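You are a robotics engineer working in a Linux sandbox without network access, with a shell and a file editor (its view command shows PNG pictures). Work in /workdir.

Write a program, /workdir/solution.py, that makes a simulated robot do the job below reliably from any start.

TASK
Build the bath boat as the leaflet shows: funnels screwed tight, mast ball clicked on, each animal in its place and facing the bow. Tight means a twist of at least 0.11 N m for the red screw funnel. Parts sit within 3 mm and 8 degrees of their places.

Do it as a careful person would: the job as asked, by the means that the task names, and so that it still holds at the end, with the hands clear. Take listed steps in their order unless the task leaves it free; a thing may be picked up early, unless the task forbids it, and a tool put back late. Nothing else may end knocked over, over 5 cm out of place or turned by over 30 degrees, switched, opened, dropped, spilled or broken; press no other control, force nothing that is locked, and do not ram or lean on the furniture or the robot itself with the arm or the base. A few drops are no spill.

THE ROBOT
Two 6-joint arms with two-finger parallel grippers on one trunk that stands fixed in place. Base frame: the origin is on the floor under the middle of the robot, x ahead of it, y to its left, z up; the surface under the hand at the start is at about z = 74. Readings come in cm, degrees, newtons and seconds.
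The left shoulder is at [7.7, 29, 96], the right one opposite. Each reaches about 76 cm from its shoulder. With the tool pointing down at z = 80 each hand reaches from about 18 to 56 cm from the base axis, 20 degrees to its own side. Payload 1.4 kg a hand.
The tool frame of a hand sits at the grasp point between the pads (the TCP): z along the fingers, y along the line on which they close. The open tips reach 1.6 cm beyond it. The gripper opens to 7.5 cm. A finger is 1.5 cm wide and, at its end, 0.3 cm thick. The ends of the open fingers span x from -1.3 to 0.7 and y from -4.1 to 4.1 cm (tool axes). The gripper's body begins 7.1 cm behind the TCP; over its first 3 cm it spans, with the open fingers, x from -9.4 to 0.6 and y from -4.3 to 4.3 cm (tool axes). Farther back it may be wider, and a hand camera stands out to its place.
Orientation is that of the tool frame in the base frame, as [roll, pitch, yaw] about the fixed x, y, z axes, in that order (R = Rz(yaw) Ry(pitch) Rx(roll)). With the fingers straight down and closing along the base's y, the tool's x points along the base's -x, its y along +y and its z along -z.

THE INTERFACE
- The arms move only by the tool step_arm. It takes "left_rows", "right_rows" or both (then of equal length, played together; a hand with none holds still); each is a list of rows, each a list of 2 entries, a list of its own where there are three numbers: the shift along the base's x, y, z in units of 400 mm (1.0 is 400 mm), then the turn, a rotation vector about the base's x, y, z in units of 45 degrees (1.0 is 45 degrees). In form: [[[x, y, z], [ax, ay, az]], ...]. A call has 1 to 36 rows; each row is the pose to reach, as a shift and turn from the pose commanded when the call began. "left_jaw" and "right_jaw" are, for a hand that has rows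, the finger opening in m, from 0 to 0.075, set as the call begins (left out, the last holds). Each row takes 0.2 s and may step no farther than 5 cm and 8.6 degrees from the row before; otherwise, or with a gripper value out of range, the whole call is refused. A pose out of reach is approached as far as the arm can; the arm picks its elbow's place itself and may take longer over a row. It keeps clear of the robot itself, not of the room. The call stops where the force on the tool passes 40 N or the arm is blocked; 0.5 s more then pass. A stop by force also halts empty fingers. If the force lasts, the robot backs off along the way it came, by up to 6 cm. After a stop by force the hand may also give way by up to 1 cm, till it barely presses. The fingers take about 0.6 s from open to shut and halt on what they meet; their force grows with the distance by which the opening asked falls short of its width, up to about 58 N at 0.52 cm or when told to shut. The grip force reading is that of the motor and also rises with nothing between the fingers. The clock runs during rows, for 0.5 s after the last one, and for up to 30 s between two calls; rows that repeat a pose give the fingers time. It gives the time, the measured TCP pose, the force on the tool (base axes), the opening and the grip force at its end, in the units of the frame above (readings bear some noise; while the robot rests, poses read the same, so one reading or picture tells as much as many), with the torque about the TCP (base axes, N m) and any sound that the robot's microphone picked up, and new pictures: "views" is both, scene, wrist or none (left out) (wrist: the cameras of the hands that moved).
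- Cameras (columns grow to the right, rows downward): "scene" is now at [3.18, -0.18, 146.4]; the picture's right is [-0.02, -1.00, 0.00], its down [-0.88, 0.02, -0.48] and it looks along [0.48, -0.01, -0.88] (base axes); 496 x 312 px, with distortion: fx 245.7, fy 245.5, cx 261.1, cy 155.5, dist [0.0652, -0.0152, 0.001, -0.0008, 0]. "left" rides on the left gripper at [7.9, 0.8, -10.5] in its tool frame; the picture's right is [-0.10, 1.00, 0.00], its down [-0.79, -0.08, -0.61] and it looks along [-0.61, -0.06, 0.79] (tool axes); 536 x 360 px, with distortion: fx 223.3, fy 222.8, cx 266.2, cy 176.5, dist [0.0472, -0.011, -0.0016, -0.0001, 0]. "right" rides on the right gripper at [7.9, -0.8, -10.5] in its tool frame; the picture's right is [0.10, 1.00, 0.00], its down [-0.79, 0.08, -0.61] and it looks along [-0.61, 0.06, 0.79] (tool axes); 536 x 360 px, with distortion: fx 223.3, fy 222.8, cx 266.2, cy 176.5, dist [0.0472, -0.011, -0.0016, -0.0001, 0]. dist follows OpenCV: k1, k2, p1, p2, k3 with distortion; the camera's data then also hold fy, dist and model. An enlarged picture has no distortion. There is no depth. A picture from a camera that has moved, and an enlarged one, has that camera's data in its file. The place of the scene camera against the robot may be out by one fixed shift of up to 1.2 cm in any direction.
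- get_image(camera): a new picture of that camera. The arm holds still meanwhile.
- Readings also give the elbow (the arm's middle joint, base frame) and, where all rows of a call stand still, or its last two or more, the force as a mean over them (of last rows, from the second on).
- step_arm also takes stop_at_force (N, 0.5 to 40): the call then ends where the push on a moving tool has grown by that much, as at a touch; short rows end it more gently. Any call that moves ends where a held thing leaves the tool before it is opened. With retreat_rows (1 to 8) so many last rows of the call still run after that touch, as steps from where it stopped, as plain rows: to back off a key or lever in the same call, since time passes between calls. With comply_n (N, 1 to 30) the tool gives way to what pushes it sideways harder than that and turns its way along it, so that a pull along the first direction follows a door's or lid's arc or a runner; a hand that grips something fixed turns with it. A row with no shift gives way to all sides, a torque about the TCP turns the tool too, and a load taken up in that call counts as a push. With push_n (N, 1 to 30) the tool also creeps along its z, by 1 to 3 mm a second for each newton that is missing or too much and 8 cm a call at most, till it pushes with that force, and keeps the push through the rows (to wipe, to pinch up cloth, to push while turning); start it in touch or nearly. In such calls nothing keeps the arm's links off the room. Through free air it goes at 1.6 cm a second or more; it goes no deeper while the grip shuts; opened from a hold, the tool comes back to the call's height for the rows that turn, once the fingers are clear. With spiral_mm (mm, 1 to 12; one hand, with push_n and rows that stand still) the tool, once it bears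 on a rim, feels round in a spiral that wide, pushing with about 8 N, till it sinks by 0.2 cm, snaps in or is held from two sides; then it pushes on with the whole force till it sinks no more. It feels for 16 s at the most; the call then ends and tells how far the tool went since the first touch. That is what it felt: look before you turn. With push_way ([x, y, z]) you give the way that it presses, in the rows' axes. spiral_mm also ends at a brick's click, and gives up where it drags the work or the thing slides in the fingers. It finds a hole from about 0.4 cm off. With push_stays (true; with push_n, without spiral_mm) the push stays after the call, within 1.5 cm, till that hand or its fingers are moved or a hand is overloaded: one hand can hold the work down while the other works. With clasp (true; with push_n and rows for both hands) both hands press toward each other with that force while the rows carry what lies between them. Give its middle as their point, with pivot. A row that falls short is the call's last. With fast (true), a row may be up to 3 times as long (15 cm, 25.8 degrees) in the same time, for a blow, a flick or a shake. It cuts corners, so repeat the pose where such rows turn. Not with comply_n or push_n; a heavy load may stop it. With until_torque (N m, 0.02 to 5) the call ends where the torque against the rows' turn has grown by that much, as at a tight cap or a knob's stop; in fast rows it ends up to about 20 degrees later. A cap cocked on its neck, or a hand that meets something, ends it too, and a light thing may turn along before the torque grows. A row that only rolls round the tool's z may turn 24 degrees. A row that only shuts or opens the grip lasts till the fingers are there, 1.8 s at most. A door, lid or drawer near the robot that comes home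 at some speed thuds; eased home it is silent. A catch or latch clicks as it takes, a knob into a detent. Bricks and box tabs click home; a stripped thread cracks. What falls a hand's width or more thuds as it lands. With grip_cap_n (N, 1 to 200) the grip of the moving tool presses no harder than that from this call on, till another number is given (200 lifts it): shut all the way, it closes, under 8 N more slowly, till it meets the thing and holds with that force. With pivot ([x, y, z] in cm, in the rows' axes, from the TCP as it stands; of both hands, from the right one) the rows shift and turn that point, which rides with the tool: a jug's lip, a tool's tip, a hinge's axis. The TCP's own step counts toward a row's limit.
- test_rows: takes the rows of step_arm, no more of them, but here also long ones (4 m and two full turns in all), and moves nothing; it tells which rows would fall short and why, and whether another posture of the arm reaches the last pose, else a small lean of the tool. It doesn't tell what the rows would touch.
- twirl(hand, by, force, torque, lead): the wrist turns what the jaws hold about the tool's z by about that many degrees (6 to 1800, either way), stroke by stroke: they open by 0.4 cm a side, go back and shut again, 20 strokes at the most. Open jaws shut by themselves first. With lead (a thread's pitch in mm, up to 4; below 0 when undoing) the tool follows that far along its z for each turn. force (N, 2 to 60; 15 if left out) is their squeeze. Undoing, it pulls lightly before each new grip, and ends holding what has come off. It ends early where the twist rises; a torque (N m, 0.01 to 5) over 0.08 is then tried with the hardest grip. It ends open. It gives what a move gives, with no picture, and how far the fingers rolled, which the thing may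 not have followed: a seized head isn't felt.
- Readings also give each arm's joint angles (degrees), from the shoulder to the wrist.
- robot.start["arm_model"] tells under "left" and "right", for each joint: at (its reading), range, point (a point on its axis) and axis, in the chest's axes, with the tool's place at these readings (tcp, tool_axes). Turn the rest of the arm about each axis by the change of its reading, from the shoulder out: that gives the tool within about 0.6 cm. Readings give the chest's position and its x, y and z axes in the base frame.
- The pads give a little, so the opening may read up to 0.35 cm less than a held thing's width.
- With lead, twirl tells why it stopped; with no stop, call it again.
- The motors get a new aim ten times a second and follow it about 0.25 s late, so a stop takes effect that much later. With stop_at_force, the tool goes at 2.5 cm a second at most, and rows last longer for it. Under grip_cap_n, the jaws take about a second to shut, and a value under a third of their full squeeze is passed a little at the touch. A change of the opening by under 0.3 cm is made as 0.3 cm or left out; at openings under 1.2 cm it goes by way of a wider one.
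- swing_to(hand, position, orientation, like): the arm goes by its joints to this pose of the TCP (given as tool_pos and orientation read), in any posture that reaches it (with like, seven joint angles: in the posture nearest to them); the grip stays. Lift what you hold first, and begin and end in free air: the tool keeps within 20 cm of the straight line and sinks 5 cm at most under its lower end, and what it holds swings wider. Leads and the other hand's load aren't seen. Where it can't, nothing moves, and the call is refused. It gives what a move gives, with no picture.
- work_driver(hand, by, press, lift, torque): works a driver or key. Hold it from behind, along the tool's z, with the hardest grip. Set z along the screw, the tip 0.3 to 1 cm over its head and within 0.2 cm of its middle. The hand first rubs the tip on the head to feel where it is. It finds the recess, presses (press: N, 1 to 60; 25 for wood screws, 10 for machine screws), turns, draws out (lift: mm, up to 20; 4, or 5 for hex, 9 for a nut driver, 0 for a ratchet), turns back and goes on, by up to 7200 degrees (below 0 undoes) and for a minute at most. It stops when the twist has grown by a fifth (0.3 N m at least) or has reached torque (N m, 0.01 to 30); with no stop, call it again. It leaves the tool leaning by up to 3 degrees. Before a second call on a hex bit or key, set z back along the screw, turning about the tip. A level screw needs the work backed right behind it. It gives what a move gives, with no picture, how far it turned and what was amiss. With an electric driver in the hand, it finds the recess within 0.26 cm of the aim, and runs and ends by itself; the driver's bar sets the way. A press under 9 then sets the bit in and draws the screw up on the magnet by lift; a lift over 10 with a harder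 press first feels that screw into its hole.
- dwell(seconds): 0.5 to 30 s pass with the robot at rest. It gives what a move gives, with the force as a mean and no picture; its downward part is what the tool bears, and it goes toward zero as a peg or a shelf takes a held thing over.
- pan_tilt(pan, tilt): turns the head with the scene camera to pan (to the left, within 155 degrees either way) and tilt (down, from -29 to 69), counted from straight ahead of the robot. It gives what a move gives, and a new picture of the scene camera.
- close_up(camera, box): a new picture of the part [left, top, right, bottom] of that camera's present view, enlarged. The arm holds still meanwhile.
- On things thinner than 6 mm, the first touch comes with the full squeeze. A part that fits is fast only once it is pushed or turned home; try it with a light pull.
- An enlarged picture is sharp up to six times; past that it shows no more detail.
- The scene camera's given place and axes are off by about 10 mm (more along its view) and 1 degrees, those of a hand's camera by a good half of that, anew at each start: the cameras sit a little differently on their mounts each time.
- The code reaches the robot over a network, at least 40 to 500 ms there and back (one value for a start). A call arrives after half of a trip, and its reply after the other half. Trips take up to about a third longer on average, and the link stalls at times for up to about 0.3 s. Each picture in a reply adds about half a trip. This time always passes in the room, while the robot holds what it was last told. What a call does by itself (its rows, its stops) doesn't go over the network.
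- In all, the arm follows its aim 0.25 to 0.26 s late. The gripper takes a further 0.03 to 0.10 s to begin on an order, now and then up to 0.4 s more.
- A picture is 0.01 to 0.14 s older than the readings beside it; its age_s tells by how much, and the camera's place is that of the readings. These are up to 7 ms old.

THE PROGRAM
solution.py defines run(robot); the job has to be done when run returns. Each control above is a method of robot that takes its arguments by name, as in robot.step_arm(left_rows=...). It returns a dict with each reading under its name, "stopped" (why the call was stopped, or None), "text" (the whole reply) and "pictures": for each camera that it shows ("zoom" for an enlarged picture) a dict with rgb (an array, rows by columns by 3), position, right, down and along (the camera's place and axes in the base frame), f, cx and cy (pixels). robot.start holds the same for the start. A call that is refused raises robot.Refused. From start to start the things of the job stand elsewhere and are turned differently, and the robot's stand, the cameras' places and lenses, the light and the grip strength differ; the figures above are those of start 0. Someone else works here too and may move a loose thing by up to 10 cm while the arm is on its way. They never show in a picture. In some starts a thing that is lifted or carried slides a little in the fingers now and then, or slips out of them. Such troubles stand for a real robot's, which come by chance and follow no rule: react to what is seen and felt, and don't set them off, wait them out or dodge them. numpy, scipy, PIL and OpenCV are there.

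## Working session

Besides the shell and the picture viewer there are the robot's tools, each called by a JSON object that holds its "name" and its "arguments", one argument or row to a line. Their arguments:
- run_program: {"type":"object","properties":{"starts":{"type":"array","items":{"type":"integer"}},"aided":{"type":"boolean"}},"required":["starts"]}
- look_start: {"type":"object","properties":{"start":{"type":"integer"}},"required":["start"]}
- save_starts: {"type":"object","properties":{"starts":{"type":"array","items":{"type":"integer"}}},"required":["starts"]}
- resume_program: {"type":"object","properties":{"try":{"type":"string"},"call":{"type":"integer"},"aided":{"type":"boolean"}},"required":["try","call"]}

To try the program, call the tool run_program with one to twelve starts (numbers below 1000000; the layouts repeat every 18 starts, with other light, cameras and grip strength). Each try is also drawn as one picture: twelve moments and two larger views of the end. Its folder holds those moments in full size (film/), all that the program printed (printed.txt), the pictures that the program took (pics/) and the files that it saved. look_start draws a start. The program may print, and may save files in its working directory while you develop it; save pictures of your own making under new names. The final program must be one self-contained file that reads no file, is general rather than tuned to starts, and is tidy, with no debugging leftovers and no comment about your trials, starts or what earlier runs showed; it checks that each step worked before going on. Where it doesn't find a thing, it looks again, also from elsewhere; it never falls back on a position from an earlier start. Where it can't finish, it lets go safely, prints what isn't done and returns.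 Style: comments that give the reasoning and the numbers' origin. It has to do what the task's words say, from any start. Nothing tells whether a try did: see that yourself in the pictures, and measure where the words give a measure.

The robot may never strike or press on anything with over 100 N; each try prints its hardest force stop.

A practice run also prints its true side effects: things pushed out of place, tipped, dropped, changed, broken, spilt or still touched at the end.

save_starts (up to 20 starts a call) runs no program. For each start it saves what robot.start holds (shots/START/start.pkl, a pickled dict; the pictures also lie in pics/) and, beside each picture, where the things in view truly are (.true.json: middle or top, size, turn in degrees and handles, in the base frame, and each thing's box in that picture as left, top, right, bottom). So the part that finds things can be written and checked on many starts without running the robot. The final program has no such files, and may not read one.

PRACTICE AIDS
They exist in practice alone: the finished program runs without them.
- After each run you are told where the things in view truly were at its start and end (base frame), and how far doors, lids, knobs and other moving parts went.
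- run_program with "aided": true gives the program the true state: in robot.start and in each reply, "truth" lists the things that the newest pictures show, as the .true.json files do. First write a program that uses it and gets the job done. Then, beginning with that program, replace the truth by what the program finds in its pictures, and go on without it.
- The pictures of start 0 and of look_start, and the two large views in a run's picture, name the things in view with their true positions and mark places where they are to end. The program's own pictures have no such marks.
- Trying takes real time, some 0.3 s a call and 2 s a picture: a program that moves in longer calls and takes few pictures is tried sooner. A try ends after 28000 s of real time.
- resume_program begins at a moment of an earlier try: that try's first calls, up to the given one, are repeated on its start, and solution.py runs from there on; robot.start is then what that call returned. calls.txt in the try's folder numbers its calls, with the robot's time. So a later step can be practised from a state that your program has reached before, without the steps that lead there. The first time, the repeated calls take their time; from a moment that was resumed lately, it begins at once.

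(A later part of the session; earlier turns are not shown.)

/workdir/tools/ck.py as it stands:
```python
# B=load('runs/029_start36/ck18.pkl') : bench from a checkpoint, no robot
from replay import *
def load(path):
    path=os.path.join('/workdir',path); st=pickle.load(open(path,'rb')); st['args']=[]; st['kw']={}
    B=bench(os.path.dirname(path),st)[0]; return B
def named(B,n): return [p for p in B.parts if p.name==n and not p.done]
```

```bash
cd /workdir && cat src/55_bench.py src/65_watch.py
```

```text
# --------------------------------------------------------------------------
# The workplace: arms, cameras and parts, and how they are measured against each other
# --------------------------------------------------------------------------

PLAY = np.radians([0.12, 0.08, 0.08, 0.12, 0.15, 0.15])   # of each joint, left over after calibration


class Bench:
    def __init__(self, robot):
        self.robot = robot
        self.arms = [Arm(robot, 'left'), Arm(robot, 'right')]
        for arm in self.arms:
            arm.eye = Eye(robot, arm.side, arm.camera, robot.start['pictures'][arm.side])
        self.kinds = all_kinds()
        self.parts = [Part(name, self.kinds[name]) for name in list(self.kinds) + ['funnel', 'buoy']]
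        self.hull, self.deck = self.parts[:2]
        self.walls = np.zeros((0, 8), np.float32)
        self.head = self.first_seen = self.site = None
        self.boat_moved = False
        self.observer = None   # the free arm, while its camera watches the other at work
        self.random = np.random.default_rng(0)   # for sampling poses; a second attempt gets new ones
        self.front = None   # the table reaches at least this near, since parts stood there

    def other(self, arm):
        return self.arms[arm is self.arms[0]]

    def arm_things(self):
        return [thing for arm in self.arms for thing in [arm.hand, arm.forearm] + arm.fingers]

    def scenery(self):
        return self.arm_things() + [part for part in self.parts if part.known]

    def columns(self, arm, without=(), other_arm=True, berth=BERTH):
        """Everything that is in this arm's way."""
        parts = [part for part in self.parts if part.known and part is not arm.held and part not in without]
        return np.vstack([ROBOT_COLUMNS, self.walls] + [part_columns(part) for part in parts]
                         + ([arm_columns(self.other(arm), [self.other(arm).q], berth)] if other_arm else []))

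    def room(self, arm, columns):
        return clearance(*arm_spheres(arm, arm.target[None], arm.opening, arm.held), columns)[0]

    def go(self, arm, q, wanted=2.5):
        if np.abs(q - arm.target).max() < 1e-3:
            return
        for berth in (BERTH, 0):   # arms that are close already can't keep the full berth
            room, corners = route(arm, q, self.columns(arm, berth=berth), wanted)
            if room > 0.4:
                self.observer = None
                return arm.travel(corners, 2.2 if arm.held else 3.2)
        raise Trouble(f'the {arm.side} arm has no clear way')

    def park(self, arm):
        """Beside the table's near corner, where the arm hides nothing."""
        other = self.other(arm)
        if self.room(arm, arm_columns(other, [other.q])) < 1.5:   # first straight away from the other arm
            self.go(arm, arm.target + (0.15 * arm.sign, 0, 0, 0, 0, 0))
        self.go(arm, arm.linkage.backward(hand_pose((22, 46 * arm.sign, 98), 45 * arm.sign, 15)))

    def hand_doubt(self, arm, scale=1.0):
        J = arm.jacobian(arm.q) * PLAY
        return scale ** 2 * (J @ J.T + spread(0.03, 0.05))

    def survey(self):
        """Look over the table with the head's camera for all parts whose places aren't known."""
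        self.walls = survey(self.head, self.parts, self.arm_things()).walls(self.scenery())

    # ---- calibration ----

    def set_up(self):
        """The hands are centimetres from where they are read, and the cameras sit askew. All of
        that is measured first, with the deck and the hull as landmarks."""
        for tilt in (55, 52, 58, 55):
            try:
                self.first_look(tilt)
                return self.calibrate()
            except Trouble as trouble:
                trace('TROUBLE', trouble)
                last = trouble
        raise last

    def first_look(self, tilt):
        for arm in self.arms:
            self.park(arm)
        for part in self.parts:
            part.known = False
        data = self.robot.pan_tilt(pan=0, tilt=tilt)['pictures']['scene']
        self.head = Eye(self.robot, 'scene', Frame(camera_pose(data)), data)
        self.survey()
        if not (self.hull.known and self.deck.known):
            raise Trouble("the hull or the deck isn't to be seen")
        self.first_seen = [self.deck.local, self.hull.local]

    def calibrate(self):
        sightings = []
        for arm in self.arms:
            for number, q in enumerate(self.viewpoints(arm)):
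                self.go(arm, q, 4)
                arm.stroke(arm.modelled(q))
                if number == 0:
                    self.find_mount(arm)
                sightings += self.sight_landmarks(arm, first=not any(s[0] is arm for s in sightings))
                self.adjust(sightings)
            self.park(arm)
        if min(sum(s[0] is arm for s in sightings) for arm in self.arms) < 3:
            raise Trouble("a hand's camera didn't recognise the deck")
        self.align_head()
        for part in self.parts[2:]:   # the calibrated camera tells the small parts apart far better
            part.known = False
        self.survey()
        self.front = min(part.points()[:, 0].min() for part in self.parts if part.known and not part.kind.grey)

    def viewpoints(self, arm, count=7):
        """Postures, as unlike as may be, with the deck or the hull in the part of the picture
        that the fingers leave free."""
        random, columns = self.random, self.columns(arm)
        found = []
        for number in range(1500):
            landmark = self.deck if number % 3 else self.hull
            camera = hand_pose((0, 0, 0), arm.sign * random.uniform(-140, 50), random.uniform(-5, 45)) \
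                @ pose(R=about('x', random.uniform(-15, 15))) @ arm.nominal_mount
            sight = camera[:3, :3] @ unit(np.array([0, -0.27, 1]))
            camera[:3, 3] = apply(landmark.T, landmark.kind.middle) - sight * random.uniform(22, 30)
            q = arm.linkage.backward(camera @ inverse(arm.nominal_mount))
            if arm.linkage.margin(q) > 6 and q[2] > 0.45 and sight[2] < -0.7:
                found.append((q, landmark is self.deck))
        q = np.array([entry[0] for entry in found])
        middles, radii = arm_spheres(arm, q, 7.5)
        clear = (clearance(middles, radii, columns, 6) > 5) & (over_table(middles, radii) > 9)
        of_deck = np.array([entry[1] for entry in found])[clear]
        q = q[clear]
        weights = np.array([2, 2, 1.5, 0.7, 0.7, 0.5])
        chosen = [q[of_deck][np.argmin(np.abs(q[of_deck] - np.median(q[of_deck], 0)) @ weights)]]
        while len(chosen) < count:
            chosen.append(q[np.argmax(np.min([np.linalg.norm((q - c) * weights, axis=1) for c in chosen], 0))])
        return chosen[:1] + sorted(chosen[1:], key=lambda posture: posture[5])

    def find_mount(self, arm):
        """Where the camera sits on the hand, from the outlines of the hand's own fingers."""
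        views = []
        for opening in (2.0, 7.5):
            arm.set_jaws(opening, 5)
            fingers = [Frame(finger.local, shape=finger.shape) for finger in arm.fingers]
            views.append((arm.eye.whole(), arm.eye.zoom([apply(arm.hand.T, (-1, y, 0)) for y in (-5, 5)]), fingers))
        body = Frame(np.eye(4), shape=arm.hand.shape)
        mount = Frame(arm.nominal_mount)
        for whole, close, _ in views:
            whole.frame = close.frame = mount
        best = None
        for start in (0, -0.6, 0.6):   # along the fingers the fit has false minima
            mount.local = shifted(arm.nominal_mount, (0, 0, start))
            Fit({mount: spread(0.6, 0.01)}, [(view[:1], view[2], [body]) for view in views], (1.3, 1, 0.7, 0.45, 0.3))
            fit = Fit({mount: spread(0.3, 0.3)}, [(view[:2], view[2], [body]) for view in views], (0.2, 0.1, 0.05))
            support = np.mean([fit.support(finger)[0] for view in views for finger in view[2]])
            trace('mount', arm, fit, mount, support)
            if best is None or support > best[0]:
                best = support, mount.local
        arm.camera.local = best[1]

    def sight_landmarks(self, arm, first):
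        """The deck's and the hull's poses in the hand's axes, with their doubts."""
        picture, scenery, landmarks = arm.eye.whole(), self.scenery(), [self.deck, self.hull]
        if first:
            truth = self.deck.local
            results = seek(picture, self.deck, scenery, 6, range(-12, 13, 3), 0.25)
            if not results:
                return []
            arm.hand.local = truth @ inverse(results[0][1]) @ arm.hand.local
            Fit({arm.hand: spread(1, 4)}, [([picture], landmarks[:1], scenery)], (2.6, 1.8, 1.1, 0.7))
        else:
            Fit({arm.hand: self.hand_doubt(arm, 4)}, [([picture], landmarks, scenery)], (1.6, 0.9))
        seen = []
        for landmark in landmarks:
            probe, others = Frame(landmark.T, shape=landmark.shape), [it for it in scenery if it is not landmark]
            fit = Fit({probe: spread(1, 3)}, [([picture], [probe], others)], (0.9, 0.45, 0.2), 400)
            support, count = fit.support(probe)
            trace('landmark', arm, fit, landmark, support, count)
            if support > 0.55 and count > 120:
                seen.append((landmark, inverse(arm.hand.T) @ probe.T, fit.doubt(probe) * 2 + spread(0.01, 0.03)))
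        return [(arm, arm.q, seen)] if seen else []

    def adjust(self, sightings):
        """Least squares for both arms' errors and the places of the two landmarks."""
        landmarks, flat, m = [self.deck, self.hull], [0, 1, 5], len(Arm.ERROR_SPREAD)
        prior = np.concatenate([Arm.ERROR_SPREAD] * 2 + [(1.2, 1.2, 0.015)] * 2)
        for _ in range(4):
            now = np.concatenate([arm.errors - Arm.USUAL_ERRORS for arm in self.arms]
                                 + [difference(a.local, b)[flat] for a, b in zip(landmarks, self.first_seen)])
            H, g, misses = np.diag(prior ** -2.0), -now / prior ** 2, []
            for arm, q, seen in sightings:
                hand, n = arm.modelled(q), 6 * len(seen)
                r, J, C = np.zeros(n), np.zeros((n, len(prior))), np.zeros((n, n))
                columns = m * self.arms.index(arm) + np.arange(m)
                for k, (landmark, relative, doubt) in enumerate(seen):
                    rows, T = slice(6 * k, 6 * k + 6), hand @ relative
                    r[rows], C[rows, rows] = difference(landmark.T, T), doubt
                    J[rows, columns] = arm.error_jacobian(q, T[:3, 3])
                    J[rows, 2 * m + 3 * landmarks.index(landmark) + np.arange(3)] = -np.eye(6)[:, flat]
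                play = J[:, columns[:6]] * PLAY
                W = np.linalg.inv(C + play @ play.T)
                misses.append(r @ W @ r / n)
                W /= 1 + misses[-1] / 4   # a bad sighting counts less
                H, g = H + J.T @ W @ J, g + J.T @ W @ r
            step = np.linalg.solve(H, g)
            for arm, change in zip(self.arms, step[:2 * m].reshape(2, m)):
                arm.errors = arm.errors + change
            for landmark, change in zip(landmarks, step[2 * m:].reshape(2, 3)):
                landmark.local = nudged(landmark.local, np.eye(6)[:, flat] @ change)
        for arm in self.arms:
            arm.update_frames()
        trace('adjust', self, misses)

    def align_head(self):
        """Fits the head's camera to the landmarks."""
        camera, landmarks = self.head.frame, [self.deck, self.hull]
        before = camera.local
        camera.local = self.deck.local @ inverse(self.first_seen[0]) @ camera.local
        picture = self.head.zoom(np.vstack([part.points() for part in landmarks]), 2)
        fit = Fit({camera: spread(1, 1)}, [([picture], landmarks, self.scenery())], (1.4, 0.7, 0.3, 0.2), 500)
        trace('head', self, fit, before)
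        if min(fit.support(landmark)[0] for landmark in landmarks) < 0.4:
            raise Trouble('the deck or the hull has been moved')
# --------------------------------------------------------------------------
# Measuring while working: the hand, what it holds and the boat against each other
# --------------------------------------------------------------------------

def grip_doubt(part, shift, turn):
    """Doubt of a held part's pose in the hand's axes: it turns about the pads. No camera can
    tell how the ball is turned, so that is taken to stay as it was picked up."""
    return about_point(spread(shift, 0.05 if part.name == 'ball' else turn), part.local[:3, 3] - (0, 0, 1))


def levelled(T):
    return upright(T[0, 3], T[1, 3], TABLE, yaw_of(T))


def misfit(part, seat):
    """How far the part is from its seat: the shift of its entering point in the seat's axes,
    its lean and its turn."""
    T = inverse(seat.T) @ part.T
    turn = 0.0 if part.kind.symmetry == ROUND else wrapped(yaw_of(T), part.kind.symmetry)
    return apply(T, seat.point) - seat.point, lean_of(T), turn


def seated(part, seat):
    """Within the task's 3 mm and 8 degrees, less what the cameras may be out."""
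    shift, lean, turn = misfit(part, seat)
    return length(shift) < 0.25 and lean < 6 and abs(turn) < 6


class Watcher(Planner):
    def make_way(self, arm):
        if self.other(arm).held is None:
            self.park(self.other(arm))

    def boat_points(self, target):
        """Points of the boat near the target, and the target itself."""
        points = np.vstack([target] + [part.points() for part in self.parts if part.done])
        return points[np.linalg.norm(points - target, axis=1) < (6 if self.deck.done else 12)]

    def post_observer(self, arm, part, target, postures):
        """One camera is unsure of distances and of a part's lean. So the free hand looks on
        from the side, clear of all the postures that the working arm is going to take."""
        other = self.other(arm)
        if other.held is None:
            columns = np.vstack([self.columns(other), arm_columns(arm, postures)])
            cost, q = self.viewpoint(other, target, (15, 45), [part.points(), self.boat_points(target)], columns,
                                     unit(target - arm.camera.T[:3, 3]))
            trace('observer', other, cost, q if q is None else np.degrees(q).round())
            if q is not None:
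                self.go(other, q)
                other.stroke(other.modelled(q))
                self.observer = other

    def lookers(self, arm):
        return [arm] + [self.observer] * (self.observer is not None)

    def look(self, arm, points):
        """The whole picture and an enlargement of the points, from this hand and from its observer."""
        return [picture for looker in self.lookers(arm) for picture in (looker.eye.whole(), looker.eye.zoom(points, 1))]

    def fit(self, doubts, pictures, things, reaches):
        fit = Fit(doubts, [(pictures, things, self.scenery())], reaches, 160)
        for arm in self.arms:
            arm.keep_drift()
        return fit

    def check_table(self):
        """Someone else works here too: are the loose parts that the head sees still in their places?"""
        blockers = [arm_spheres(arm, arm.q[None], arm.opening, arm.held) for arm in self.arms]
        middles = np.vstack([middles[0] for middles, _ in blockers]
                            + [np.linspace(*arm.linkage.joints(arm.q)[:2], 6) for arm in self.arms])
        radii = np.concatenate([radii for _, radii in blockers] + [[6] * 12]) + 1.5
        eye = self.head.frame.T[:3, 3]
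        loose = [part for part in self.parts if part.known and part.parent is None and not part.done and np.all(
            np.linalg.norm(np.cross(middles - eye, unit(part.T[:3, 3] - eye)), axis=1) > radii + part.kind.girth)]
        for side in (1, -1):
            parts = [part for part in loose if side * part.T[1, 3] >= 0]
            picture = self.head.zoom(np.vstack([part.points() for part in parts]), 3) if parts else None
            for part in parts:
                share = colour_share(picture, part, self.scenery())
                trace('share', part, share, part.share)
                if share < 0.4 * part.share:
                    part.known = False
                part.share = share
        if not all(part.known for part in loose):
            raise Trouble('something has been moved')

    def check_boat(self):
        """The same for the boat, before a hand carries something over it."""
        top = self.deck if self.deck.done else self.hull
        fit = self.fit({self.hull: on_table(0.3, 1)}, [self.head.zoom(top.points(), 2)], [top], (0.6, 0.3))
        support, count = fit.support(top)
        trace('boat', support, count, fit)
        fit.undo()
        if support < 0.45 and count > 60:
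            self.boat_moved = True
            raise Trouble('the boat has been moved')

    def refind(self, arm, part):
        """With the hand over a loose part, see exactly where it is. Someone may have moved it."""
        others, expected = self.scenery(), part.local
        if part.parent is None:
            picture = arm.eye.zoom(part.points(), 2)
            doubts = {arm.hand: self.hand_doubt(arm, 1.5) + spread((0, 0, 0.15))}
            merit = recognise(picture, part, others, 1.8, 12 if part.kind.radius > 10 else 180, doubts)
            if merit < 0.6 and part.kind.rests:   # it may lie otherwise than it seemed from afar
                ground = pose((*apply(expected, part.kind.middle)[:2], apply(expected, part.kind.points)[:, 2].min()))
                merit = recognise(picture, part, others, 2.5, 180, doubts,
                                  [part.local, ground] + [ground @ rest for rest in part.kind.rests])
            if part.name.endswith('body') and standing(part.T):
                square_up(picture, part, others)
            arm.keep_drift()
        else:
            merit = self.locate(arm, part, spread(0.2, 3))
        trace('refind', part, merit, difference(part.local, expected), lean_of(part.T))
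        if merit < 0.35:
            part.local = expected
            if part.done:
                self.boat_moved = True
            else:
                part.doubt()
            raise Trouble(f"the {part.name} isn't where it was")

    def see_load(self, arm, pictures, slack):
        """Follow the held part in the fingers. If it no longer fits, it may have slid, swung or
        turned. slack scales the doubt of the observer's pose."""
        part, start = arm.held, arm.held.local
        observer = {looker.hand: self.hand_doubt(looker, slack) for looker in self.lookers(arm)[1:]}

        def attempt(guess, doubt, reaches):
            part.local = guess
            fit = Fit({part: doubt, **observer}, [(pictures, [part], self.scenery())], reaches, 160)
            result = *fit.support(part), part.local, doubt
            trace('attempt', part, result[0], difference(part.local, start), fit)
            fit.undo()
            return result

        best = attempt(start, arm.load_doubt + grip_doubt(part, 0.03, 0.7), (0.3, 0.12, 0.05))
        if best[1] < 25:   # hidden from this side, so nothing can be told
            return best[-1]
        if best[0] < max(0.9 * arm.load_support, 0.65):
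            wide, record = grip_doubt(part, (0.4, 0.15, 0.4), (4, 12, 8)), best[0]
            guesses = [(0, 0, 0), (0.5, 0, 0)] + [(0.2, swing, 0) for swing in (14, -14, 30, -30) if part.name != 'ball']
            guesses += [(0, 0, 22), (0, 0, -22)] * (part.kind.symmetry != ROUND)
            for number, (slide, swing, spin) in enumerate(guesses):
                if number > 3 and best[0] > 0.6:
                    break
                guess = pose((0, 0, 1 + slide), about('y', swing)) @ pose((0, 0, -1)) @ start @ upright(0, 0, 0, spin)
                result = attempt(guess, wide, (0.7, 0.3, 0.12, 0.05))
                # A wrong pose may fit up to 0.15 better by chance; a true slip gains far more.
                score = result[0] - 0.05 - min(length(difference(result[2], start)[3:]), 0.13)
                if score > record and result[1] > best[1] / 2:
                    best, record = result, score
        arm.load_support, _, part.local, doubt = best
        trace('load', part, arm.load_support, difference(part.local, start))
        if arm.load_support < 0.3:
            part.local, part.known = start, False
            raise Trouble(f"the {part.name} isn't in the fingers")
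        return doubt

    def check_load(self, arm):
        self.see_load(arm, self.look(arm, arm.held.points()), 1.5)

    def see_boat(self, arm, pictures, support):
        """Fits the hands and the boat to each other: it may have been nudged, and each part on it
        has a little play. Gives the parts that were used, and what doubt is left of all."""
        things = list(dict.fromkeys(support.lineage() + [self.deck] * self.deck.done))
        doubts = {looker.hand: self.hand_doubt(looker, 2) for looker in self.lookers(arm)}
        for part in things:
            if part is self.hull:
                part.local, doubts[part] = levelled(part.local), on_table(0.4, 2)
            else:
                part.local, doubts[part] = part.home, spread((0.04, 0.04, 0.02), (0.5, 0.5, 1.5))
        fit = self.fit(doubts, pictures, things, (0.8, 0.3))
        if max([support for support, count in map(fit.support, things) if count > 40], default=1) < 0.35:
            self.boat_moved = True
            raise Trouble("the boat isn't where it was")
        return things, {frame: doubt / 4 for frame, doubt in doubts.items()}

    def measure(self, arm, seat):
        """The held part against its seat."""
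        part = arm.held
        near = np.linalg.norm(part.kind.points - seat.point, axis=1) < 6
        pictures = self.look(arm, np.vstack([part.points()[near], apply(raised(seat.T, seat.entry), [seat.point])]))
        things, doubts = self.see_boat(arm, pictures, seat.support)
        doubt = self.see_load(arm, pictures, 0.5)
        fit = self.fit({part: doubt, **doubts}, pictures, [part] + things, (0.15, 0.06))
        arm.load_doubt = fit.doubt(part)
        trace('measure', part, *misfit(part, seat), ['%.2f' % fit.support(thing)[0] for thing in [part] + things],
              'drift', *[looker.drift[:3] for looker in self.lookers(arm)], fit)
        return misfit(part, seat)

    def locate(self, arm, part, doubt, guesses=None):
        """A part on the boat, and the boat itself. Gives the share of its edges that were found."""
        pictures = self.look(arm, part.points())
        things, doubts = self.see_boat(arm, pictures, part.parent)
        best = (-1, None)
        for part.local in guesses or [part.local]:
            fit = self.fit({**doubts, part: doubt}, pictures, things + [part], (0.5, 0.2, 0.08))
            best = max(best, (fit.support(part)[0], part.local), key=lambda entry: entry[0])
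            trace('locate', part, part.local, fit.support(part)[0], 'hull', fit.support(self.hull)[0], self.hull.T, fit)
            if best[0] > 0.7:
                break
        support, part.local = best
        return support

    def confirm(self, arm, part, seat):
        """After letting go: is the part where it should be?"""
        if seat.support is None:
            part.local = shifted(seat.T, (part.T - seat.T)[:3, 3] * (1, 1, 0))
            doubts = {part: on_table(0.5, 5), **{looker.hand: self.hand_doubt(looker) for looker in self.lookers(arm)}}
            support = self.fit(doubts, self.look(arm, part.points()), [part], (0.5, 0.2, 0.08)).support(part)[0]
        elif part.name == 'wheel':   # it may have spun on its axle, which doesn't matter
            spins = [part.home @ pose(seat.point, about('y', angle)) @ pose(-seat.point) for angle in (0, 15, 30, -15)]
            support = self.locate(arm, part, about_point(spread(0.2, (3, 8, 3)), -seat.point), spins)
            part.local = pose(apply(part.local, seat.point) - seat.point, about('z', yaw_of(part.local)))
        else:
            support = self.locate(arm, part, spread(0.2, 3), [part.local, part.home, raised(part.home, seat.entry)])
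        trace('confirm', part, *misfit(part, seat), support)
        if support < 0.4:
            part.doubt()
            raise Trouble(f"the {part.name} isn't where it was put")
        if seat.support is not None and not seated(part, seat):
            raise Trouble(f"the {part.name} isn't seated")
```

```bash
cd /workdir && cat tools/at.sh; cat tools/sum.sh; tools/sum.sh 031 | cut -c1-900
```

```text
#!/bin/bash
# at.sh RUN_startK FROM TO : log lines between two call numbers
awk -v a=$2 -v b=$3 '$1+0>=a && $1+0<=b' /workdir/runs/$1/log.txt | grep -v "${4:- load \| attempt \|CHECKP\|survey \[\]  MISSING \[\]}" | sed "s/ drift .*//; s/ \+/ /g; s/'//g" | cut -c1-150
#!/bin/bash
# sum.sh RUN : one-line-per-step summary of all starts of a run
for d in /workdir/runs/$1_*; do echo "## $d"; python - $d <<'P'
import sys,re
L=open(sys.argv[1]+'/log.txt').read().split('\n'); out=[]; cur=None
for l in L:
    w=l.split()
    if '=====' in l: cur=[' '.join(w[4:]),0,0,[]]; out.append(cur)
    elif cur is None: continue
    elif len(w)>2 and w[2]=='try': cur[1]+=1
    elif len(w)>2 and w[2]=='stopover': cur[2]+=1
    elif 'TROUBLE' in l or 'FAILED' in l and 0 or 'Error' in l or 'REPLY' in l: cur[3].append('@'+w[0]+' '+' '.join(w[3:] if 'Error' not in l else w)[:90])
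print('; '.join('%s%s%s%s'%(n,' t%d'%t if t>1 else '',' s%d'%s if s else '',' '+str(e) if e else '') for n,t,s,e in out if t>1 or s or e), '| last:',out[-1][0] if out else '',L[-2] if len(L)>1 else '')
P
done
## /workdir/runs/031_start37
ballast t2 s1; buoy s1; ball ['@1074 heard: snap']; lion body s1; fox body t2; lion head s1; end ["@1437 the pennant doesn't point aft"] | last: end 1475 2702 end, real 2873 s
## /workdir/runs/031_start38
cabin t2; buoy t2 ["@949 the buoy isn't seated"]; ball s1 ['@1094 heard: snap']; lion head s1; fox head s1 | last: end 1463 2495 end, real 2703 s
## /workdir/runs/031_start39
ballast t6 s1 ["@319 the ballast isn't seated", "@382 the ballast doesn't go down"]; deck t2; funnel t4; mast ['@985 the boat has been moved']; buoy s1 ["@1097 the buoy isn't where it was put"]; ball ['@1224 heard: snap']; lion body s2; giraffe head s1; lion head t2 s1 | last: end 1659 2972 end, real 3010 s
## /workdir/runs/031_start40
ballast t5 s1; deck t2; ball t15 ["@1053 the ball doesn't find its place", '@1091 heard: snap']; fox body s1; end ["@1398 the pennant doesn't point aft"] | last: end 1438 2266 end, real 2420 s
## /workdir/runs/031_start41
ballast t3; cabin s1; funnel t2; mast t2 ['@817 the boat has been moved']; ball ['@1030 heard: snap']; giraffe body s1; lion body s1; fox body t4 s2; giraffe head s1; lion head s1; fox head t3; end ["@1504 the pennant doesn't point aft", "@1525 the pennant doesn't point aft"] | last: end 1565 2611 end, real 2756 s
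## /workdir/runs/031_start42
hull s1 ['@145 the hull is out of reach']; ballast t2; roof ['@389 the fingers missed the roof']; ball t4 ['@1026 heard: snap']; fox body t2 s1; lion head s1; fox head s1; end ["@1380 the pennant doesn't point aft"] | last: end 1418 2324 end, real 2364 s
## /workdir/runs/031_start43
roof t2 s1 ["@398 the roof doesn't go down", "@410 the roof isn't where it was put"]; funnel s1; buoy ['@938 the buoy is out of reach', '@945 the buoy is out of reach', '@953 the buoy is out of reach', '@963 the buoy is out of reach', '@973 the buoy is out of reach', '@983 the buoy is out of reach', '@993 the buoy is out of reach', '@1002 the buoy is out of reach', '@1012 the buoy is out of reach'] | last: buoy 1013 2031 end, real 1988 s
## /workdir/runs/031_start44
wheel ['@192 the left arm stopped short (stopped in row 6 (left hand): the held thing left the tool; th', "@201 the wheel isn't in the fingers"]; ballast t2; ball ['@975 heard: snap']; lion body t2 s1; giraffe head t3; lion head s1 | last: end 1336 2399 end, real 2482 s
## /workdir/runs/031_start45
wheel ["@166 the wheel isn't where it was"]; ballast t2 ['@227 the right arm stopped short (stopped in row 5 (right hand): the held thing left the tool; ']; cabin t2; roof ['@384 something has been moved']; funnel s1; funnel t2 s1; buoy t2 ["@935 the buoy isn't seated"]; buoy s1 ["@1004 the buoy isn't where it was put"]; ball s1 ['@1160 heard: snap']; lion body s1; giraffe head s1; lion head s1 ['@1396 the fingers missed the lion head', '@1399 something has been moved']; fox head t2 | last: end 1552 2632 end, real 2738 s
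## /workdir/runs/031_start46
hull s1; ballast t3 s1; cabin ["@373 the cabin isn't where it was"]; funnel t3; buoy t2; pennant s1; ball ['@1090 heard: snap']; lion body t2 s1 | last: end 1406 2816 end, real 2815 s
## /workdir/runs/031_start47
roof ['@367 the left arm stopped short (stopped in row 6 (left hand): the held thing left the tool; th']; funnel t2; ball ['@960 the right arm stopped short (stopped in row 6 (right hand): the held thing left the tool; ', '@961 the right arm stopped short (stopped in row 1 (right hand): the held thing left the tool; ', '@1002 heard: snap']; lion body t2 s1; lion head s1; fox head s1 | last: end 1373 2556 end, real 2670 s
## /workdir/runs/031_start48
hull s1; funnel ["@597 the funnel isn't where it was"]; mast ['@801 the boat has been moved']; ball ['@991 heard: snap']; fox body t3; giraffe head s1; lion head s1; fox head t4 | last: end 1375 2349 end, real 2446 s
```

```bash
cd /workdir && cat src/67_search.py src/50_room.py; cat src/dev.py | head -150; cat src/x_job.py
```

```text
# --------------------------------------------------------------------------
# Finding what is lost: moved by someone, hidden, dropped or fallen over
# --------------------------------------------------------------------------

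def stray_places(picture, part, scenery):
    """Places on the boat where the picture shows the part's colours and nothing known has them."""
    grid = np.stack(np.meshgrid(*[np.arange(0, size, 3.0) for size in picture.size]), -1)
    pixels, features = grid.reshape(-1, 2), colour_features(picture.colours(grid))
    index, depth, paint, _ = cast(picture, scenery, pixels)
    expected = nearest_paint(len(pixels), index, depth, paint).reshape(grid.shape[:2])
    match = np.max([paint_match(features, colour) for colour in part.kind.paints], 0)
    mask = (match > 0.4) & (match > paint_match(features, expected) + 0.2) & (expected != PAINT['any'])
    count, labels, sizes, middles = cv2.connectedComponentsWithStats(
        cv2.morphologyEx(mask.astype(np.uint8), cv2.MORPH_OPEN, np.ones((3, 3))))
    places = []
    for label in sorted(range(1, count), key=lambda label: -sizes[label, -1])[:3]:
        # The patch's middle lies about a centimetre over the surface that is behind it.
        pixel = middles[label] * 3
        depth = cast(picture, scenery, pixel[None])[1]
        ground = apply(picture.frame.T, np.append((pixel - picture.centre) / picture.f, 1) * depth.min())[2] \
            if len(depth) else TABLE
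        if sizes[label, -1] > 14:
            places.append(np.append(picture.on_plane(pixel, ground + 1)[:2], ground))
    return places


class Seeker(Watcher):
    def find_boat(self):
        """By the deck if that is on, since it hides the hull; the rest goes along."""
        top = self.deck if self.deck.done else self.hull
        probe = Part(top.name, top.kind)
        probe.local = top.T
        others = [thing for thing in self.scenery() if self.hull not in thing.lineage()]
        merit = recognise(self.head.zoom(top.points(), 13), probe, others, 12, 60)
        trace('find boat', merit, difference(probe.T, top.T))
        if merit < 0.3:
            raise Trouble("the boat isn't to be seen")
        self.hull.local, self.boat_moved = levelled(probe.T @ inverse(top.T) @ self.hull.T), False

    def look_from_above(self, place, arms):
        """Brings one of the hands' cameras over a place. Gives its arm, or None."""
        ring = level(circle(2.5, *place[:2], 12), place[2] + 0.5)
        cost, q, arm = min(((*self.viewpoint(arm, place, (40, 70), [ring], self.columns(arm, other_arm=False)), arm)
                            for arm in arms), key=lambda option: option[0])
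        if q is None:
            return None
        self.make_way(arm)
        self.go(arm, q)
        arm.stroke(arm.modelled(q))
        return arm

    def inspect(self, part, place):
        """A close look for the part round a place on the table or on the boat, however it lies."""
        arm, last, kind = self.look_from_above(place, self.free_arms()), part.local, part.kind
        if arm is None:
            return False
        on_boat = place[2] > TABLE + 0.2
        starts = [pose(place) @ rest for rest in [np.eye(4)] + kind.rests]
        if part.home is not None:   # it may have dropped into its seat, or on to that seat's rim
            seat = self.seat(part)
            starts += [raised(seat.T, height) for height in (0, seat.entry)] * (length((seat.T[:3, 3] - place)[:2]) < 4)
        merit = recognise(arm.eye.zoom([place], kind.radius + 4), part, self.scenery(), 3, 180,
                          {arm.hand: self.hand_doubt(arm, 1.5)}, starts)
        trace('inspect', part, place, merit, part.T)
        if 0.2 < merit and (on_boat or merit < 0.6):   # it may lean on something, which takes two views
            self.post_observer(arm, part, apply(part.T, kind.middle), [arm.q])
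            pictures = self.look(arm, part.points())
            things, doubts = self.see_boat(arm, pictures, self.hull) if on_boat else (
                [], {looker.hand: self.hand_doubt(looker) for looker in self.lookers(arm)})
            free = about_point(spread(0.6, 15), -part.T[:3, :3] @ kind.middle)
            fit = self.fit({part: free, **doubts}, pictures, [part] + things, (1, 0.6, 0.3, 0.12, 0.06))
            merit = fit.support(part)[0]
            trace('inspect2', part, merit, part.T, fit)
        part.known = merit > 0.5
        if not part.known:
            part.local = last
        return part.known

    def outlooks(self):
        """The head's camera first, then the hands' over various parts of the table."""
        for arm in self.free_arms():
            self.park(arm)
        if self.boat_moved:
            self.find_boat()
        yield self.head
        for x, y in ((45, 8), (35, 35), (62, 22)):
            for arm in self.free_arms():
                if self.look_from_above(np.array([x, y * arm.sign, TABLE]), [arm]):
                    yield arm.eye

    def search(self):
        """Looks till the places of all parts are known, or there is nowhere else to look from."""
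        for eye in self.outlooks():
            plan = survey(eye, self.parts, self.arm_things())
            lost = [part for part in self.parts if not part.known and self.holder(part) is None]
            boat = eye.zoom(self.hull.points(), 5) if lost and self.hull.done else None
            places = {part: [np.append(spot[:2], TABLE) for spot, kinds in plan.spots(self.scenery(), [part.kind]) if kinds]
                      + (stray_places(boat, part, self.scenery()) if boat else []) for part in lost}
            for part in lost:
                trace('lost', part, part.T, places[part])
                for place in sorted(places[part], key=lambda place: length((place - part.T[:3, 3])[:2]))[:3]:
                    if self.inspect(part, place):
                        break
            if all(part.known for part in lost):
                return
# --------------------------------------------------------------------------
# Keeping clear. The arm is a set of spheres. Everything else is a set of columns that rise
# from the table, so a pose that is clear can also be left straight upward.
# A column is a row of x, y, cos and sin of its yaw, top, half length, half width, corner radius.
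# --------------------------------------------------------------------------

# The robot's own crossbar, its neck and the feet of its arms.
ROBOT_COLUMNS = np.array([(4, 0, 1, 0, 88, 14, 44, 1), (0, 0, 1, 0, 160, 7, 7, 7), (6, 30, 1, 0, 105, 7.2, 7.2, 7.2),
                          (6, -30, 1, 0, 105, 7.2, 7.2, 7.2)], np.float32)
# The robot stops its arms up to 6 cm before these spheres would meet, so they get that much more.
BERTH = 4.0


def hand_spheres():
    """Rows of x, y, z, radius and finger (1, -1, or 0 for the rest), with the fingers shut.
    The body's and the camera's spheres are half a centimetre oversize."""
    rows = []
    for z, count in ((1.42, 2), (0.9, 3), (0.3, 3), (-0.5, 3), (-1.4, 4), (-2.5, 4), (-3.9, 4), (-5.6, 4)):
        back, front, inner, outer = [np.interp(z, FINGER[:, 0], column) for column in FINGER.T[1:]]
        thick = max((outer - inner) / 2, 0.16)
        for x, r in zip(np.linspace(front - thick, back + 0.2, count), np.linspace(thick, 0.2, count)):
            rows += [(x, side * (inner + r), z, r, side) for side in (1, -1)]
    rows += [(x, y, -8.7, 2.0, 0) for x in (-7.9, -5.5, -3.2, -0.9) for y in (-3.2, -1.1, 1.1, 3.2)]
    rows += [(-4.4, 0, z, r, 0) for z, r in ((-13, 3.9), (-18, 4.5), (-24, 5))]
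    rows += [(x, 0, z, 1.5, 0) for x, z in ((1, -12.7), (3.3, -12.2), (5.6, -11.7))]
    rows += [(8.3, y, -12, 1.8, 0) for y in (0.9, -0.9)] + [(7.6, 0, -10.6, 1, 0)]
    return np.array(rows, np.float32)


HAND = hand_spheres()


def part_columns(part):
    T = part.T
    if lean_of(T) > 15:
        points = part.points()
        middle = (points.min(0) + points.max(0)) / 2
        r = np.linalg.norm(points[:, :2] - middle[:2], axis=1).max()
        return np.array([(middle[0], middle[1], 1, 0, points[:, 2].max(), r, r, r)], np.float32)
    blocks = part.kind.blocks
    tops = apply(T, blocks[:, [0, 1, 3]])
    return np.column_stack([tops[:, :2], np.tile(unit(T[:2, 0]), (len(blocks), 1)), tops[:, 2],
                            blocks[:, 4:]]).astype(np.float32)


def hand_middles(T, opening):
    """The middles of the hand's spheres at many poses: poses x spheres x 3."""
    local = HAND[:, :3] + np.zeros((len(T), 1, 3))
    local[..., 1] += np.reshape(opening, (-1, 1)) * HAND[:, 4] / 2
    return local @ T[:, :3, :3].transpose(0, 2, 1) + T[:, None, :3, 3]


def arm_spheres(arm, q, opening, load=None):
    """Middles and radii of the hand, the forearm and a held part, at many postures."""
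    true = q + arm.errors[:6]
    T, joints = arm.footing() @ arm.linkage.forward(true), apply(arm.footing(), arm.linkage.joints(true))
    forearm = joints[:, 2:3] + np.array([0.25, 0.5, 0.75])[:, None] * (joints[:, 1:2] - joints[:, 2:3])
    middles, radii = [hand_middles(T, opening), forearm], [HAND[:, 3], [5, 5, 5]]
    if load is not None:
        middles.append(apply(load.local, load.kind.points) @ T[:, :3, :3].transpose(0, 2, 1) + T[:, None, :3, 3])
        radii.append(np.full(len(load.kind.points), 0.1))
    return np.concatenate(middles, 1).astype(np.float32), np.concatenate(radii).astype(np.float32)


def arm_columns(arm, postures, berth=BERTH):
    """The other arm as an obstacle, in all of these postures."""
    middles, radii = arm_spheres(arm, np.array(postures), arm.opening)
    radii[0] = 3   # stands for the fingers
    large = radii > 1.4
    middles, r = middles[:, large].reshape(-1, 3), np.tile(radii[large] + berth, len(postures))
    return np.column_stack([middles[:, :2], r * 0 + 1, r * 0, middles[:, 2] + r, r, r, r]).astype(np.float32)


def clearance(middles, radii, columns, horizon=3.0):
    """For each posture the least distance (cm) to a column, up to the horizon."""
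    least = np.full(len(middles), horizon, np.float32)
    low, high = (middles - radii[:, None]).min(0), (middles + radii[:, None]).max(0)
    for x, y, c, s, top, long, wide, corner in columns:
        extent = math.hypot(long, wide) + horizon
        near = np.flatnonzero((low[:, 0] < x + extent) & (high[:, 0] > x - extent) & (low[:, 1] < y + extent)
                              & (high[:, 1] > y - extent) & (low[:, 2] < top + horizon))
        if len(near):
            dx, dy, dz = (middles[:, near] - np.float32([x, y, top])).transpose(2, 0, 1)
            u, v = np.abs(c * dx + s * dy) - (long - corner), np.abs(c * dy - s * dx) - (wide - corner)
            side = np.hypot(np.maximum(u, 0), np.maximum(v, 0)) + np.minimum(np.maximum(u, v), 0) - corner
            d = np.hypot(np.maximum(side, 0), np.maximum(dz, 0)) + np.minimum(np.maximum(side, dz), 0)
            least = np.minimum(least, (d - radii[near]).min(1))
    return least


def over_table(middles, radii):
    return (middles[..., 2] - radii).min(1) - TABLE


def lifted(arm, q, rise):
    """The posture that much higher; at the edge of the reach it draws in as it rises."""
    linkage = arm.linkage
    poses = np.tile(raised(linkage.forward(q), rise), (100, 1, 1))
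    poses[:, :3, 3] -= np.outer(np.arange(100) * 0.15, turns(2, q[0])[:, 0])
    options = linkage.backward(poses)
    bent = options[:, 2] > min(q[2] - 1e-3, math.radians(18))
    return np.clip(options[bent.argmax() if bent.any() else -1], np.minimum(linkage.LOW, q), np.maximum(linkage.HIGH, q))


def route(arm, goal, columns, wanted=2.5):
    """A way to the goal: up, across by the joints, and down. The lowest way that keeps the
    wanted distance (cm) is taken. Gives the distance that it keeps, and its corners."""

    def room(a, b, n):
        middles, radii = arm_spheres(arm, np.linspace(a, b, n), arm.opening, arm.held)
        return np.minimum(clearance(middles, radii, columns, wanted + 1), over_table(middles, radii))

    def climbs(q):
        """Postures above an end; on the way up nothing may come nearer than it is there."""
        found, least = [(0, q)], min(room(q, q, 1)[0], wanted / 2) - 0.35
        for rise in (2, 4, 7, 10, 13, 16, 20, 24):
            top = lifted(arm, q, rise)
            if room(found[-1][1], top, 4).min() < least:
                break
            found.append((rise, top))
        return found

    ups, downs = climbs(arm.target), climbs(goal)
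    best = (-np.inf, None)
    for i, k in sorted(np.ndindex(len(ups), len(downs)), key=lambda pair: ups[pair[0]][0] + downs[pair[1]][0]):
        spare = room(ups[i][1], downs[k][1], 36).min()
        if spare > best[0] + 0.1:
            best = spare, [top for _, top in ups[1:i + 1] + downs[k::-1]]
        if spare >= wanted:
            break
    return best
# ---- development hooks (not part of the final program) ----
import sys, os, pickle, json, time
sys.path.insert(0,'/workdir/tools')
np.set_printoptions(precision=2,suppress=True,linewidth=200)
DEV=json.load(open('/workdir/dev.json')) if os.path.exists('/workdir/dev.json') else {}
class Counted:
    def __init__(s,robot): s.robot=robot; s.start=robot.start; s.n=0; s.last=robot.start; s.t=0
    def __getattr__(s,name):
        if name.startswith('__'): raise AttributeError(name)
        f=getattr(s.robot,name)
        if not callable(f) or isinstance(f,type): return f
        def call(**k):
            r=f(**k); s.n+=1; s.t=r.get('t',s.t)
            if 'left_tool_pos' in r: s.last=r
            text=r.get('text','')
            for line in text.split('\n'):
                if any(w in line.lower() for w in('sound','heard','click','thud','crack','reach')): log('  REPLY',line[:200])
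            if r.get('stopped'): log('  STOPPED',r['stopped'])
            return r
        return call
ROBOT=[None]; LOG=[None]
def log(*a): print('%4d %4.0f'%(ROBOT[0].n,ROBOT[0].t),*a,file=LOG[0],flush=True)
def overlay(fit,name):
    ims=[]
    for pic in dict.fromkeys(o.picture for o in fit.outlines):
        im=(255*(np.clip(pic.rgb,0,255)/255)**.7).astype(np.uint8)
        for o in fit.outlines:
            if o.picture is not pic: continue
            px=pic.project(apply(o.thing.T,o.points)); ok=(abs(o.residuals()[0])<2.5*o.tolerance())&(o.weight>.2)
            for (u,v),k in zip(px+.5,ok): u,v=int(u),int(v); im[max(v-1,0):max(v+1,0),max(u-1,0):max(u+1,0)]=(0,255,0) if k else (255,0,255)
        ims.append(np.pad(im,((0,max(0,360-im.shape[0])),(0,0),(0,0))))
    os.makedirs('fits',exist_ok=True)
    if ims: cv2.imwrite('fits/%04d_%s.jpg'%(ROBOT[0].n,name.replace(' ','_')),np.hstack(ims)[...,::-1],[1,92])
def P(T): return '%s y%.1f l%.1f'%(T[:3,3],yaw_of(T),lean_of(T))
def D(d): return '%s %s'%(d[:3],np.degrees(d[3:]).round(1))
def trace(what,*a):
    if what=='survey':
        c,parts,plan=a; log('survey',[(n,T[:2,3].round(1)) for m,n,T,_ in c if len(c)<6 and m>.3],'; '.join('%s %.2f'%(p.name,m) for p in parts for m,n,T,_ in c if T is p.local and m<.7),'MISSING',[p.name for p in parts if not p.known])
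    elif what=='=====':
        if getattr(CUR[0],'at',None)!=a[0]: CUR[0].at=a[0]; checkpoint(CUR[0],a[0]); log(what,*a)
        if a[0]>=DEV.get('until',99): raise Failure('until')
    elif what=='mount': arm,fit,m,s=a; log('mount',arm.side,D(difference(m.local,arm.nominal_mount)),'%.2f'%s); overlay(fit,'mount%.2f'%s)
    elif what=='landmark': arm,fit,l,s,c=a; s<.6 and c>100 and (log('landmark',arm.side,l.name,'%.2f %d'%(s,c)),overlay(fit,l.name))
    elif what=='attempt': overlay(a[3],'attempt%.2f'%a[1]) if a[1]<.65 else 0; a[1]<.65 and log(what,a[0].name,'%.2f'%a[1],D(a[2]))
    elif what=='boat': a[0]<.65 and (log('boat %.2f %d'%a[:2]),overlay(a[2],'boat'))
    elif what=='stroke': pass
    elif what=='TROUBLE' and isinstance(a[0],ValueError):
        import traceback; log('TROUBLE ValueError',traceback.format_exc())
    elif what=='share': (a[1]<.6*a[2] or a[1]<.3) and log('share',a[0].name,'%.2f was %.2f'%a[1:])
    elif what=='adjust': a[0].misses=a[1]
    elif what=='head': b,fit,T=a; log('adjust',np.array(b.misses).round(1),*[x.errors*([57.3]*8+[1]*3+[57.3]*2) for x in b.arms]); log('head',D(difference(b.head.frame.T,T)),'%.2f %.2f'%(fit.support(b.deck)[0],fit.support(b.hull)[0])); overlay(fit,'head'); check(b)
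    else:
        out=[]
        for x in a:
            if isinstance(x,Fit): overlay(x,what)
            elif isinstance(x,Part): out.append(x.name)
            elif isinstance(x,Arm): out.append(x.side)
            elif isinstance(x,np.ndarray) and x.shape==(4,4): out.append(P(x))
            elif isinstance(x,np.ndarray) and x.shape==(6,) and abs(x[3:]).max()<.6 and not (x==x.round(1)).all(): out.append(D(x))
            elif isinstance(x,(float,np.floating)): out.append('%.2f'%x)
            else: out.append(str(x))
        log(what,*out)
def check(b):
    n=int(os.getcwd().split('start')[-1].split('_')[0])
    if n>17: return
    NAMES={'blue boat hull':'hull','steel ballast bar':'ballast','red paddle wheel':'wheel','cream boat deck':'deck','white boat cabin':'cabin','green cabin roof':'roof','brown boat mast':'mast','striped lifebuoy':'buoy','yellow pennant':'pennant','red screw funnel':'funnel','red mast ball':'ball'}
    OFFS={'hull':-2.25,'pennant':-1.35,'fox head':.5,'giraffe head':.4,'lion head':.15}; out=[]
    for t in json.load(open(f'/workdir/shots/{n}/pics/000_scene.true.json'))['things']:
        k=NAMES.get(t['name'],t['name']); T=upright(*t['centre'][:2],74,t['yaw'])@pose((-OFFS.get(k,0),0,0))
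        e=sorted([p.T[:2,3]-T[:2,3] for p in b.parts if p.name==k and p.known],key=length)
        if e: out.append('%s %s'%(k,(e[0]*10).round().astype(int)))
    log('check mm',' '.join(out))
def state(B,step=0):
    fr=lambda f:None if f is None else ('part',B.parts.index(f)) if f in B.parts else ('hand',[a.hand for a in B.arms].index(f))
    st=dict(step=step,n=ROBOT[0].n,start=B.start0,head=B.head_data,headT=B.head.frame.local,
      observer=B.observer and B.arms.index(B.observer),B={k:v for k,v in B.__dict__.items() if isinstance(v,(np.ndarray,float,int,np.floating)) or k=='first_seen'},
      arms=[{**{k:v for k,v in a.__dict__.items() if isinstance(v,(np.ndarray,float,np.floating,int))},'camera':a.camera.local,'held':fr(a.held)} for a in B.arms],
      parts=[{**{k:v for k,v in p.__dict__.items() if k not in('kind','shape','parent','support')},'parent':fr(p.parent),'support':fr(p.support)} for p in B.parts])
    return st
def checkpoint(B,step): pickle.dump(state(B,step),open('ck%02d.pkl'%step,'wb')); log('CHECKPOINT',step,'call',ROBOT[0].n)
SNAPS=[]
def snapped(name):
    f=getattr(Builder,name)
    def g(B,*a,**k):
        if SNAPS is not None and hasattr(B,'head_data'):
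            st=state(B); st.pop('start'); st.pop('head'); st['what']=name; st['kw']=k
            st['args']=[('arm',B.arms.index(x)) if isinstance(x,Arm) else ('part',B.parts.index(x)) if isinstance(x,Part) else ('seat',None if x.support is None else B.parts.index(x.support),x.local,x.entry,x.point,x.fall) if isinstance(x,Seat) else ('val',x) for x in a]
            with open('snaps.pkl','ab') as out: pickle.dump(st,out)
        return f(B,*a,**k)
    setattr(Builder,name,g)
if 'OFFLINE' not in os.environ:
    for _n in('refind','measure','confirm','check_load','check_table','check_boat','locate'): snapped(_n)
def restore(robot):
    r=robot.robot
    if r.start['t']<0.5:
        B=Builder(robot); B.start0=dict(r.start); orig=robot.robot.pan_tilt
        class Tap:
            def __getattr__(s,n):
                if n!='pan_tilt': return getattr(r,n)
                def f(**k): x=orig(**k); B.head_data=x['pictures']['scene']; return x
                return f
        robot.robot=Tap(); return B,0
    st=pickle.load(open('/workdir/'+DEV['resume'],'rb')); robot.start=st['start']; robot.n=st['n']; B=Builder(robot); B.start0=st['start']; B.head_data=st['head']
    fr=lambda f:None if f is None else B.parts[f[1]] if f[0]=='part' else B.arms[f[1]].hand
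    B.__dict__.update(st['B']); B.head=Eye(robot,'scene',Frame(st['headT']),st['head'])
    for a,s in zip(B.arms,st['arms']): a.camera.local=s.pop('camera'); a.held=fr(s.pop('held')); a.__dict__.update(s); a.update_frames()
    for p,s in zip(B.parts,st['parts']): p.parent=fr(s.pop('parent')); p.support=fr(s.pop('support',None)); p.__dict__.update(s)
    return B,st['step']
_run=run
def run(robot):
    ROBOT[0]=Counted(robot); LOG[0]=open('log.txt','w'); t=time.time()
    try: _run(ROBOT[0])
    except Exception:
        import traceback; log(traceback.format_exc()); print(traceback.format_exc().strip().split("\n")[-1][:150])
    log('end, real %.0f s'%(time.time()-t))
CUR=[None]
_awk=awkwardness; OFF=[np.eye(4)]
def awkwardness(s): return _awk(OFF[0]@s)
def exercise(B,n):
    if n in DEV.get('tow',[]):
        back=B.bring_boat_back; todo=[3,5,7,10,14,19]
        def f():
            if len(ORDER)+1-len(B.to_do()) in todo:
                todo.pop(0); B.site=upright(38,3,74,-102) if len(todo)%2 else upright(34,-3,74,-90); OFF[0]=upright(34,-3,74,-90)@inverse(B.site); log('EXERCISE tow')
            back()
        B.bring_boat_back=f
    if n in DEV.get('trim',[]):
        seat=B.seat
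        def g(p):
            s=seat(p)
            if p.name=='pennant' and not p.done: s.local=s.local@upright(0,0,0,(12,-25)[n%2])
            return s
        B.seat=g
def run(robot):
    B,step=restore(robot); CUR[0]=B
    ORDER[:]=[n for n in ORDER if n not in DEV.get('skip',[])]
    exercise(B,int(os.getcwd().split('start')[-1].split('_')[0]))
    if step: B.set_up=lambda:None
    else: log('=====',0,'setup')
    try:
        B.build(); log('BUILT'); print('BUILT')
    except (Failure,Trouble) as e:
        log('FAILED',e); print('FAILED',B.to_do()[:1],e)
        if 'until' not in str(e): B.give_up()
```

```bash
cd /workdir && cat tools/t35.py; cat tools/ed.py; cd tools && time python t35.py
```

```text
from ck import *
B=load('runs/029_start25/ck01.pkl'); arm=B.arms[0]; arm.errors=arm.USUAL_ERRORS*0
for p in B.parts: p.known=False
B.walls=B.walls[:0]; out=[]
for p in B.parts[1:18]:
    rs=[]
    for yaw in range(0,min(p.kind.symmetry,180),30):
        for r in np.arange(80,55,-.5):
            if B.pick_costs(arm,p,upright(6+r,30,74,yaw)).min()<np.inf: break
        rs.append(r)
    out.append('%s %s'%(p.name,np.array(rs)))
print('\n'.join(out))
def sub(f,a,b):
    f='/workdir/src/'+f; s=open(f).read(); assert s.count(a)>=1,(f,a); open(f,'w').write(s.replace(a,b))
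def cut(f,a,b,new):
    f='/workdir/src/'+f; s=open(f).read(); i=s.index(a); k=s.index(b,i) if b else len(s); open(f,'w').write(s[:i]+new+s[k:])
deck [66.5 68.  66.  58.5 63.  65. ]
wheel [73.  73.  69.5 72.  69.5 73. ]
ballast [71.  71.  68.5 71.  68.5 71. ]
cabin [72.  70.5 67.  58.5 67.  70.5]
roof [71.  70.5 66.  56.  66.  70.5]
funnel [72.]
mast [73.]
buoy [71.]
pennant [72.  71.5 68.5 62.  69.5 72. ]
ball [71.]
fox body [72. 72. 72.]
fox head [71.  71.  70.5 71.  71.  71. ]
lion body [72. 72. 72.]
lion head [72.5 71.  70.5 71.  71.  71. ]
giraffe body [72. 72. 72.]
giraffe head [71.  71.  70.5 71.  71.  71. ]
funnel [72.]
real	0m5.342s
user	0m3.808s
sys	0m0.319s
```

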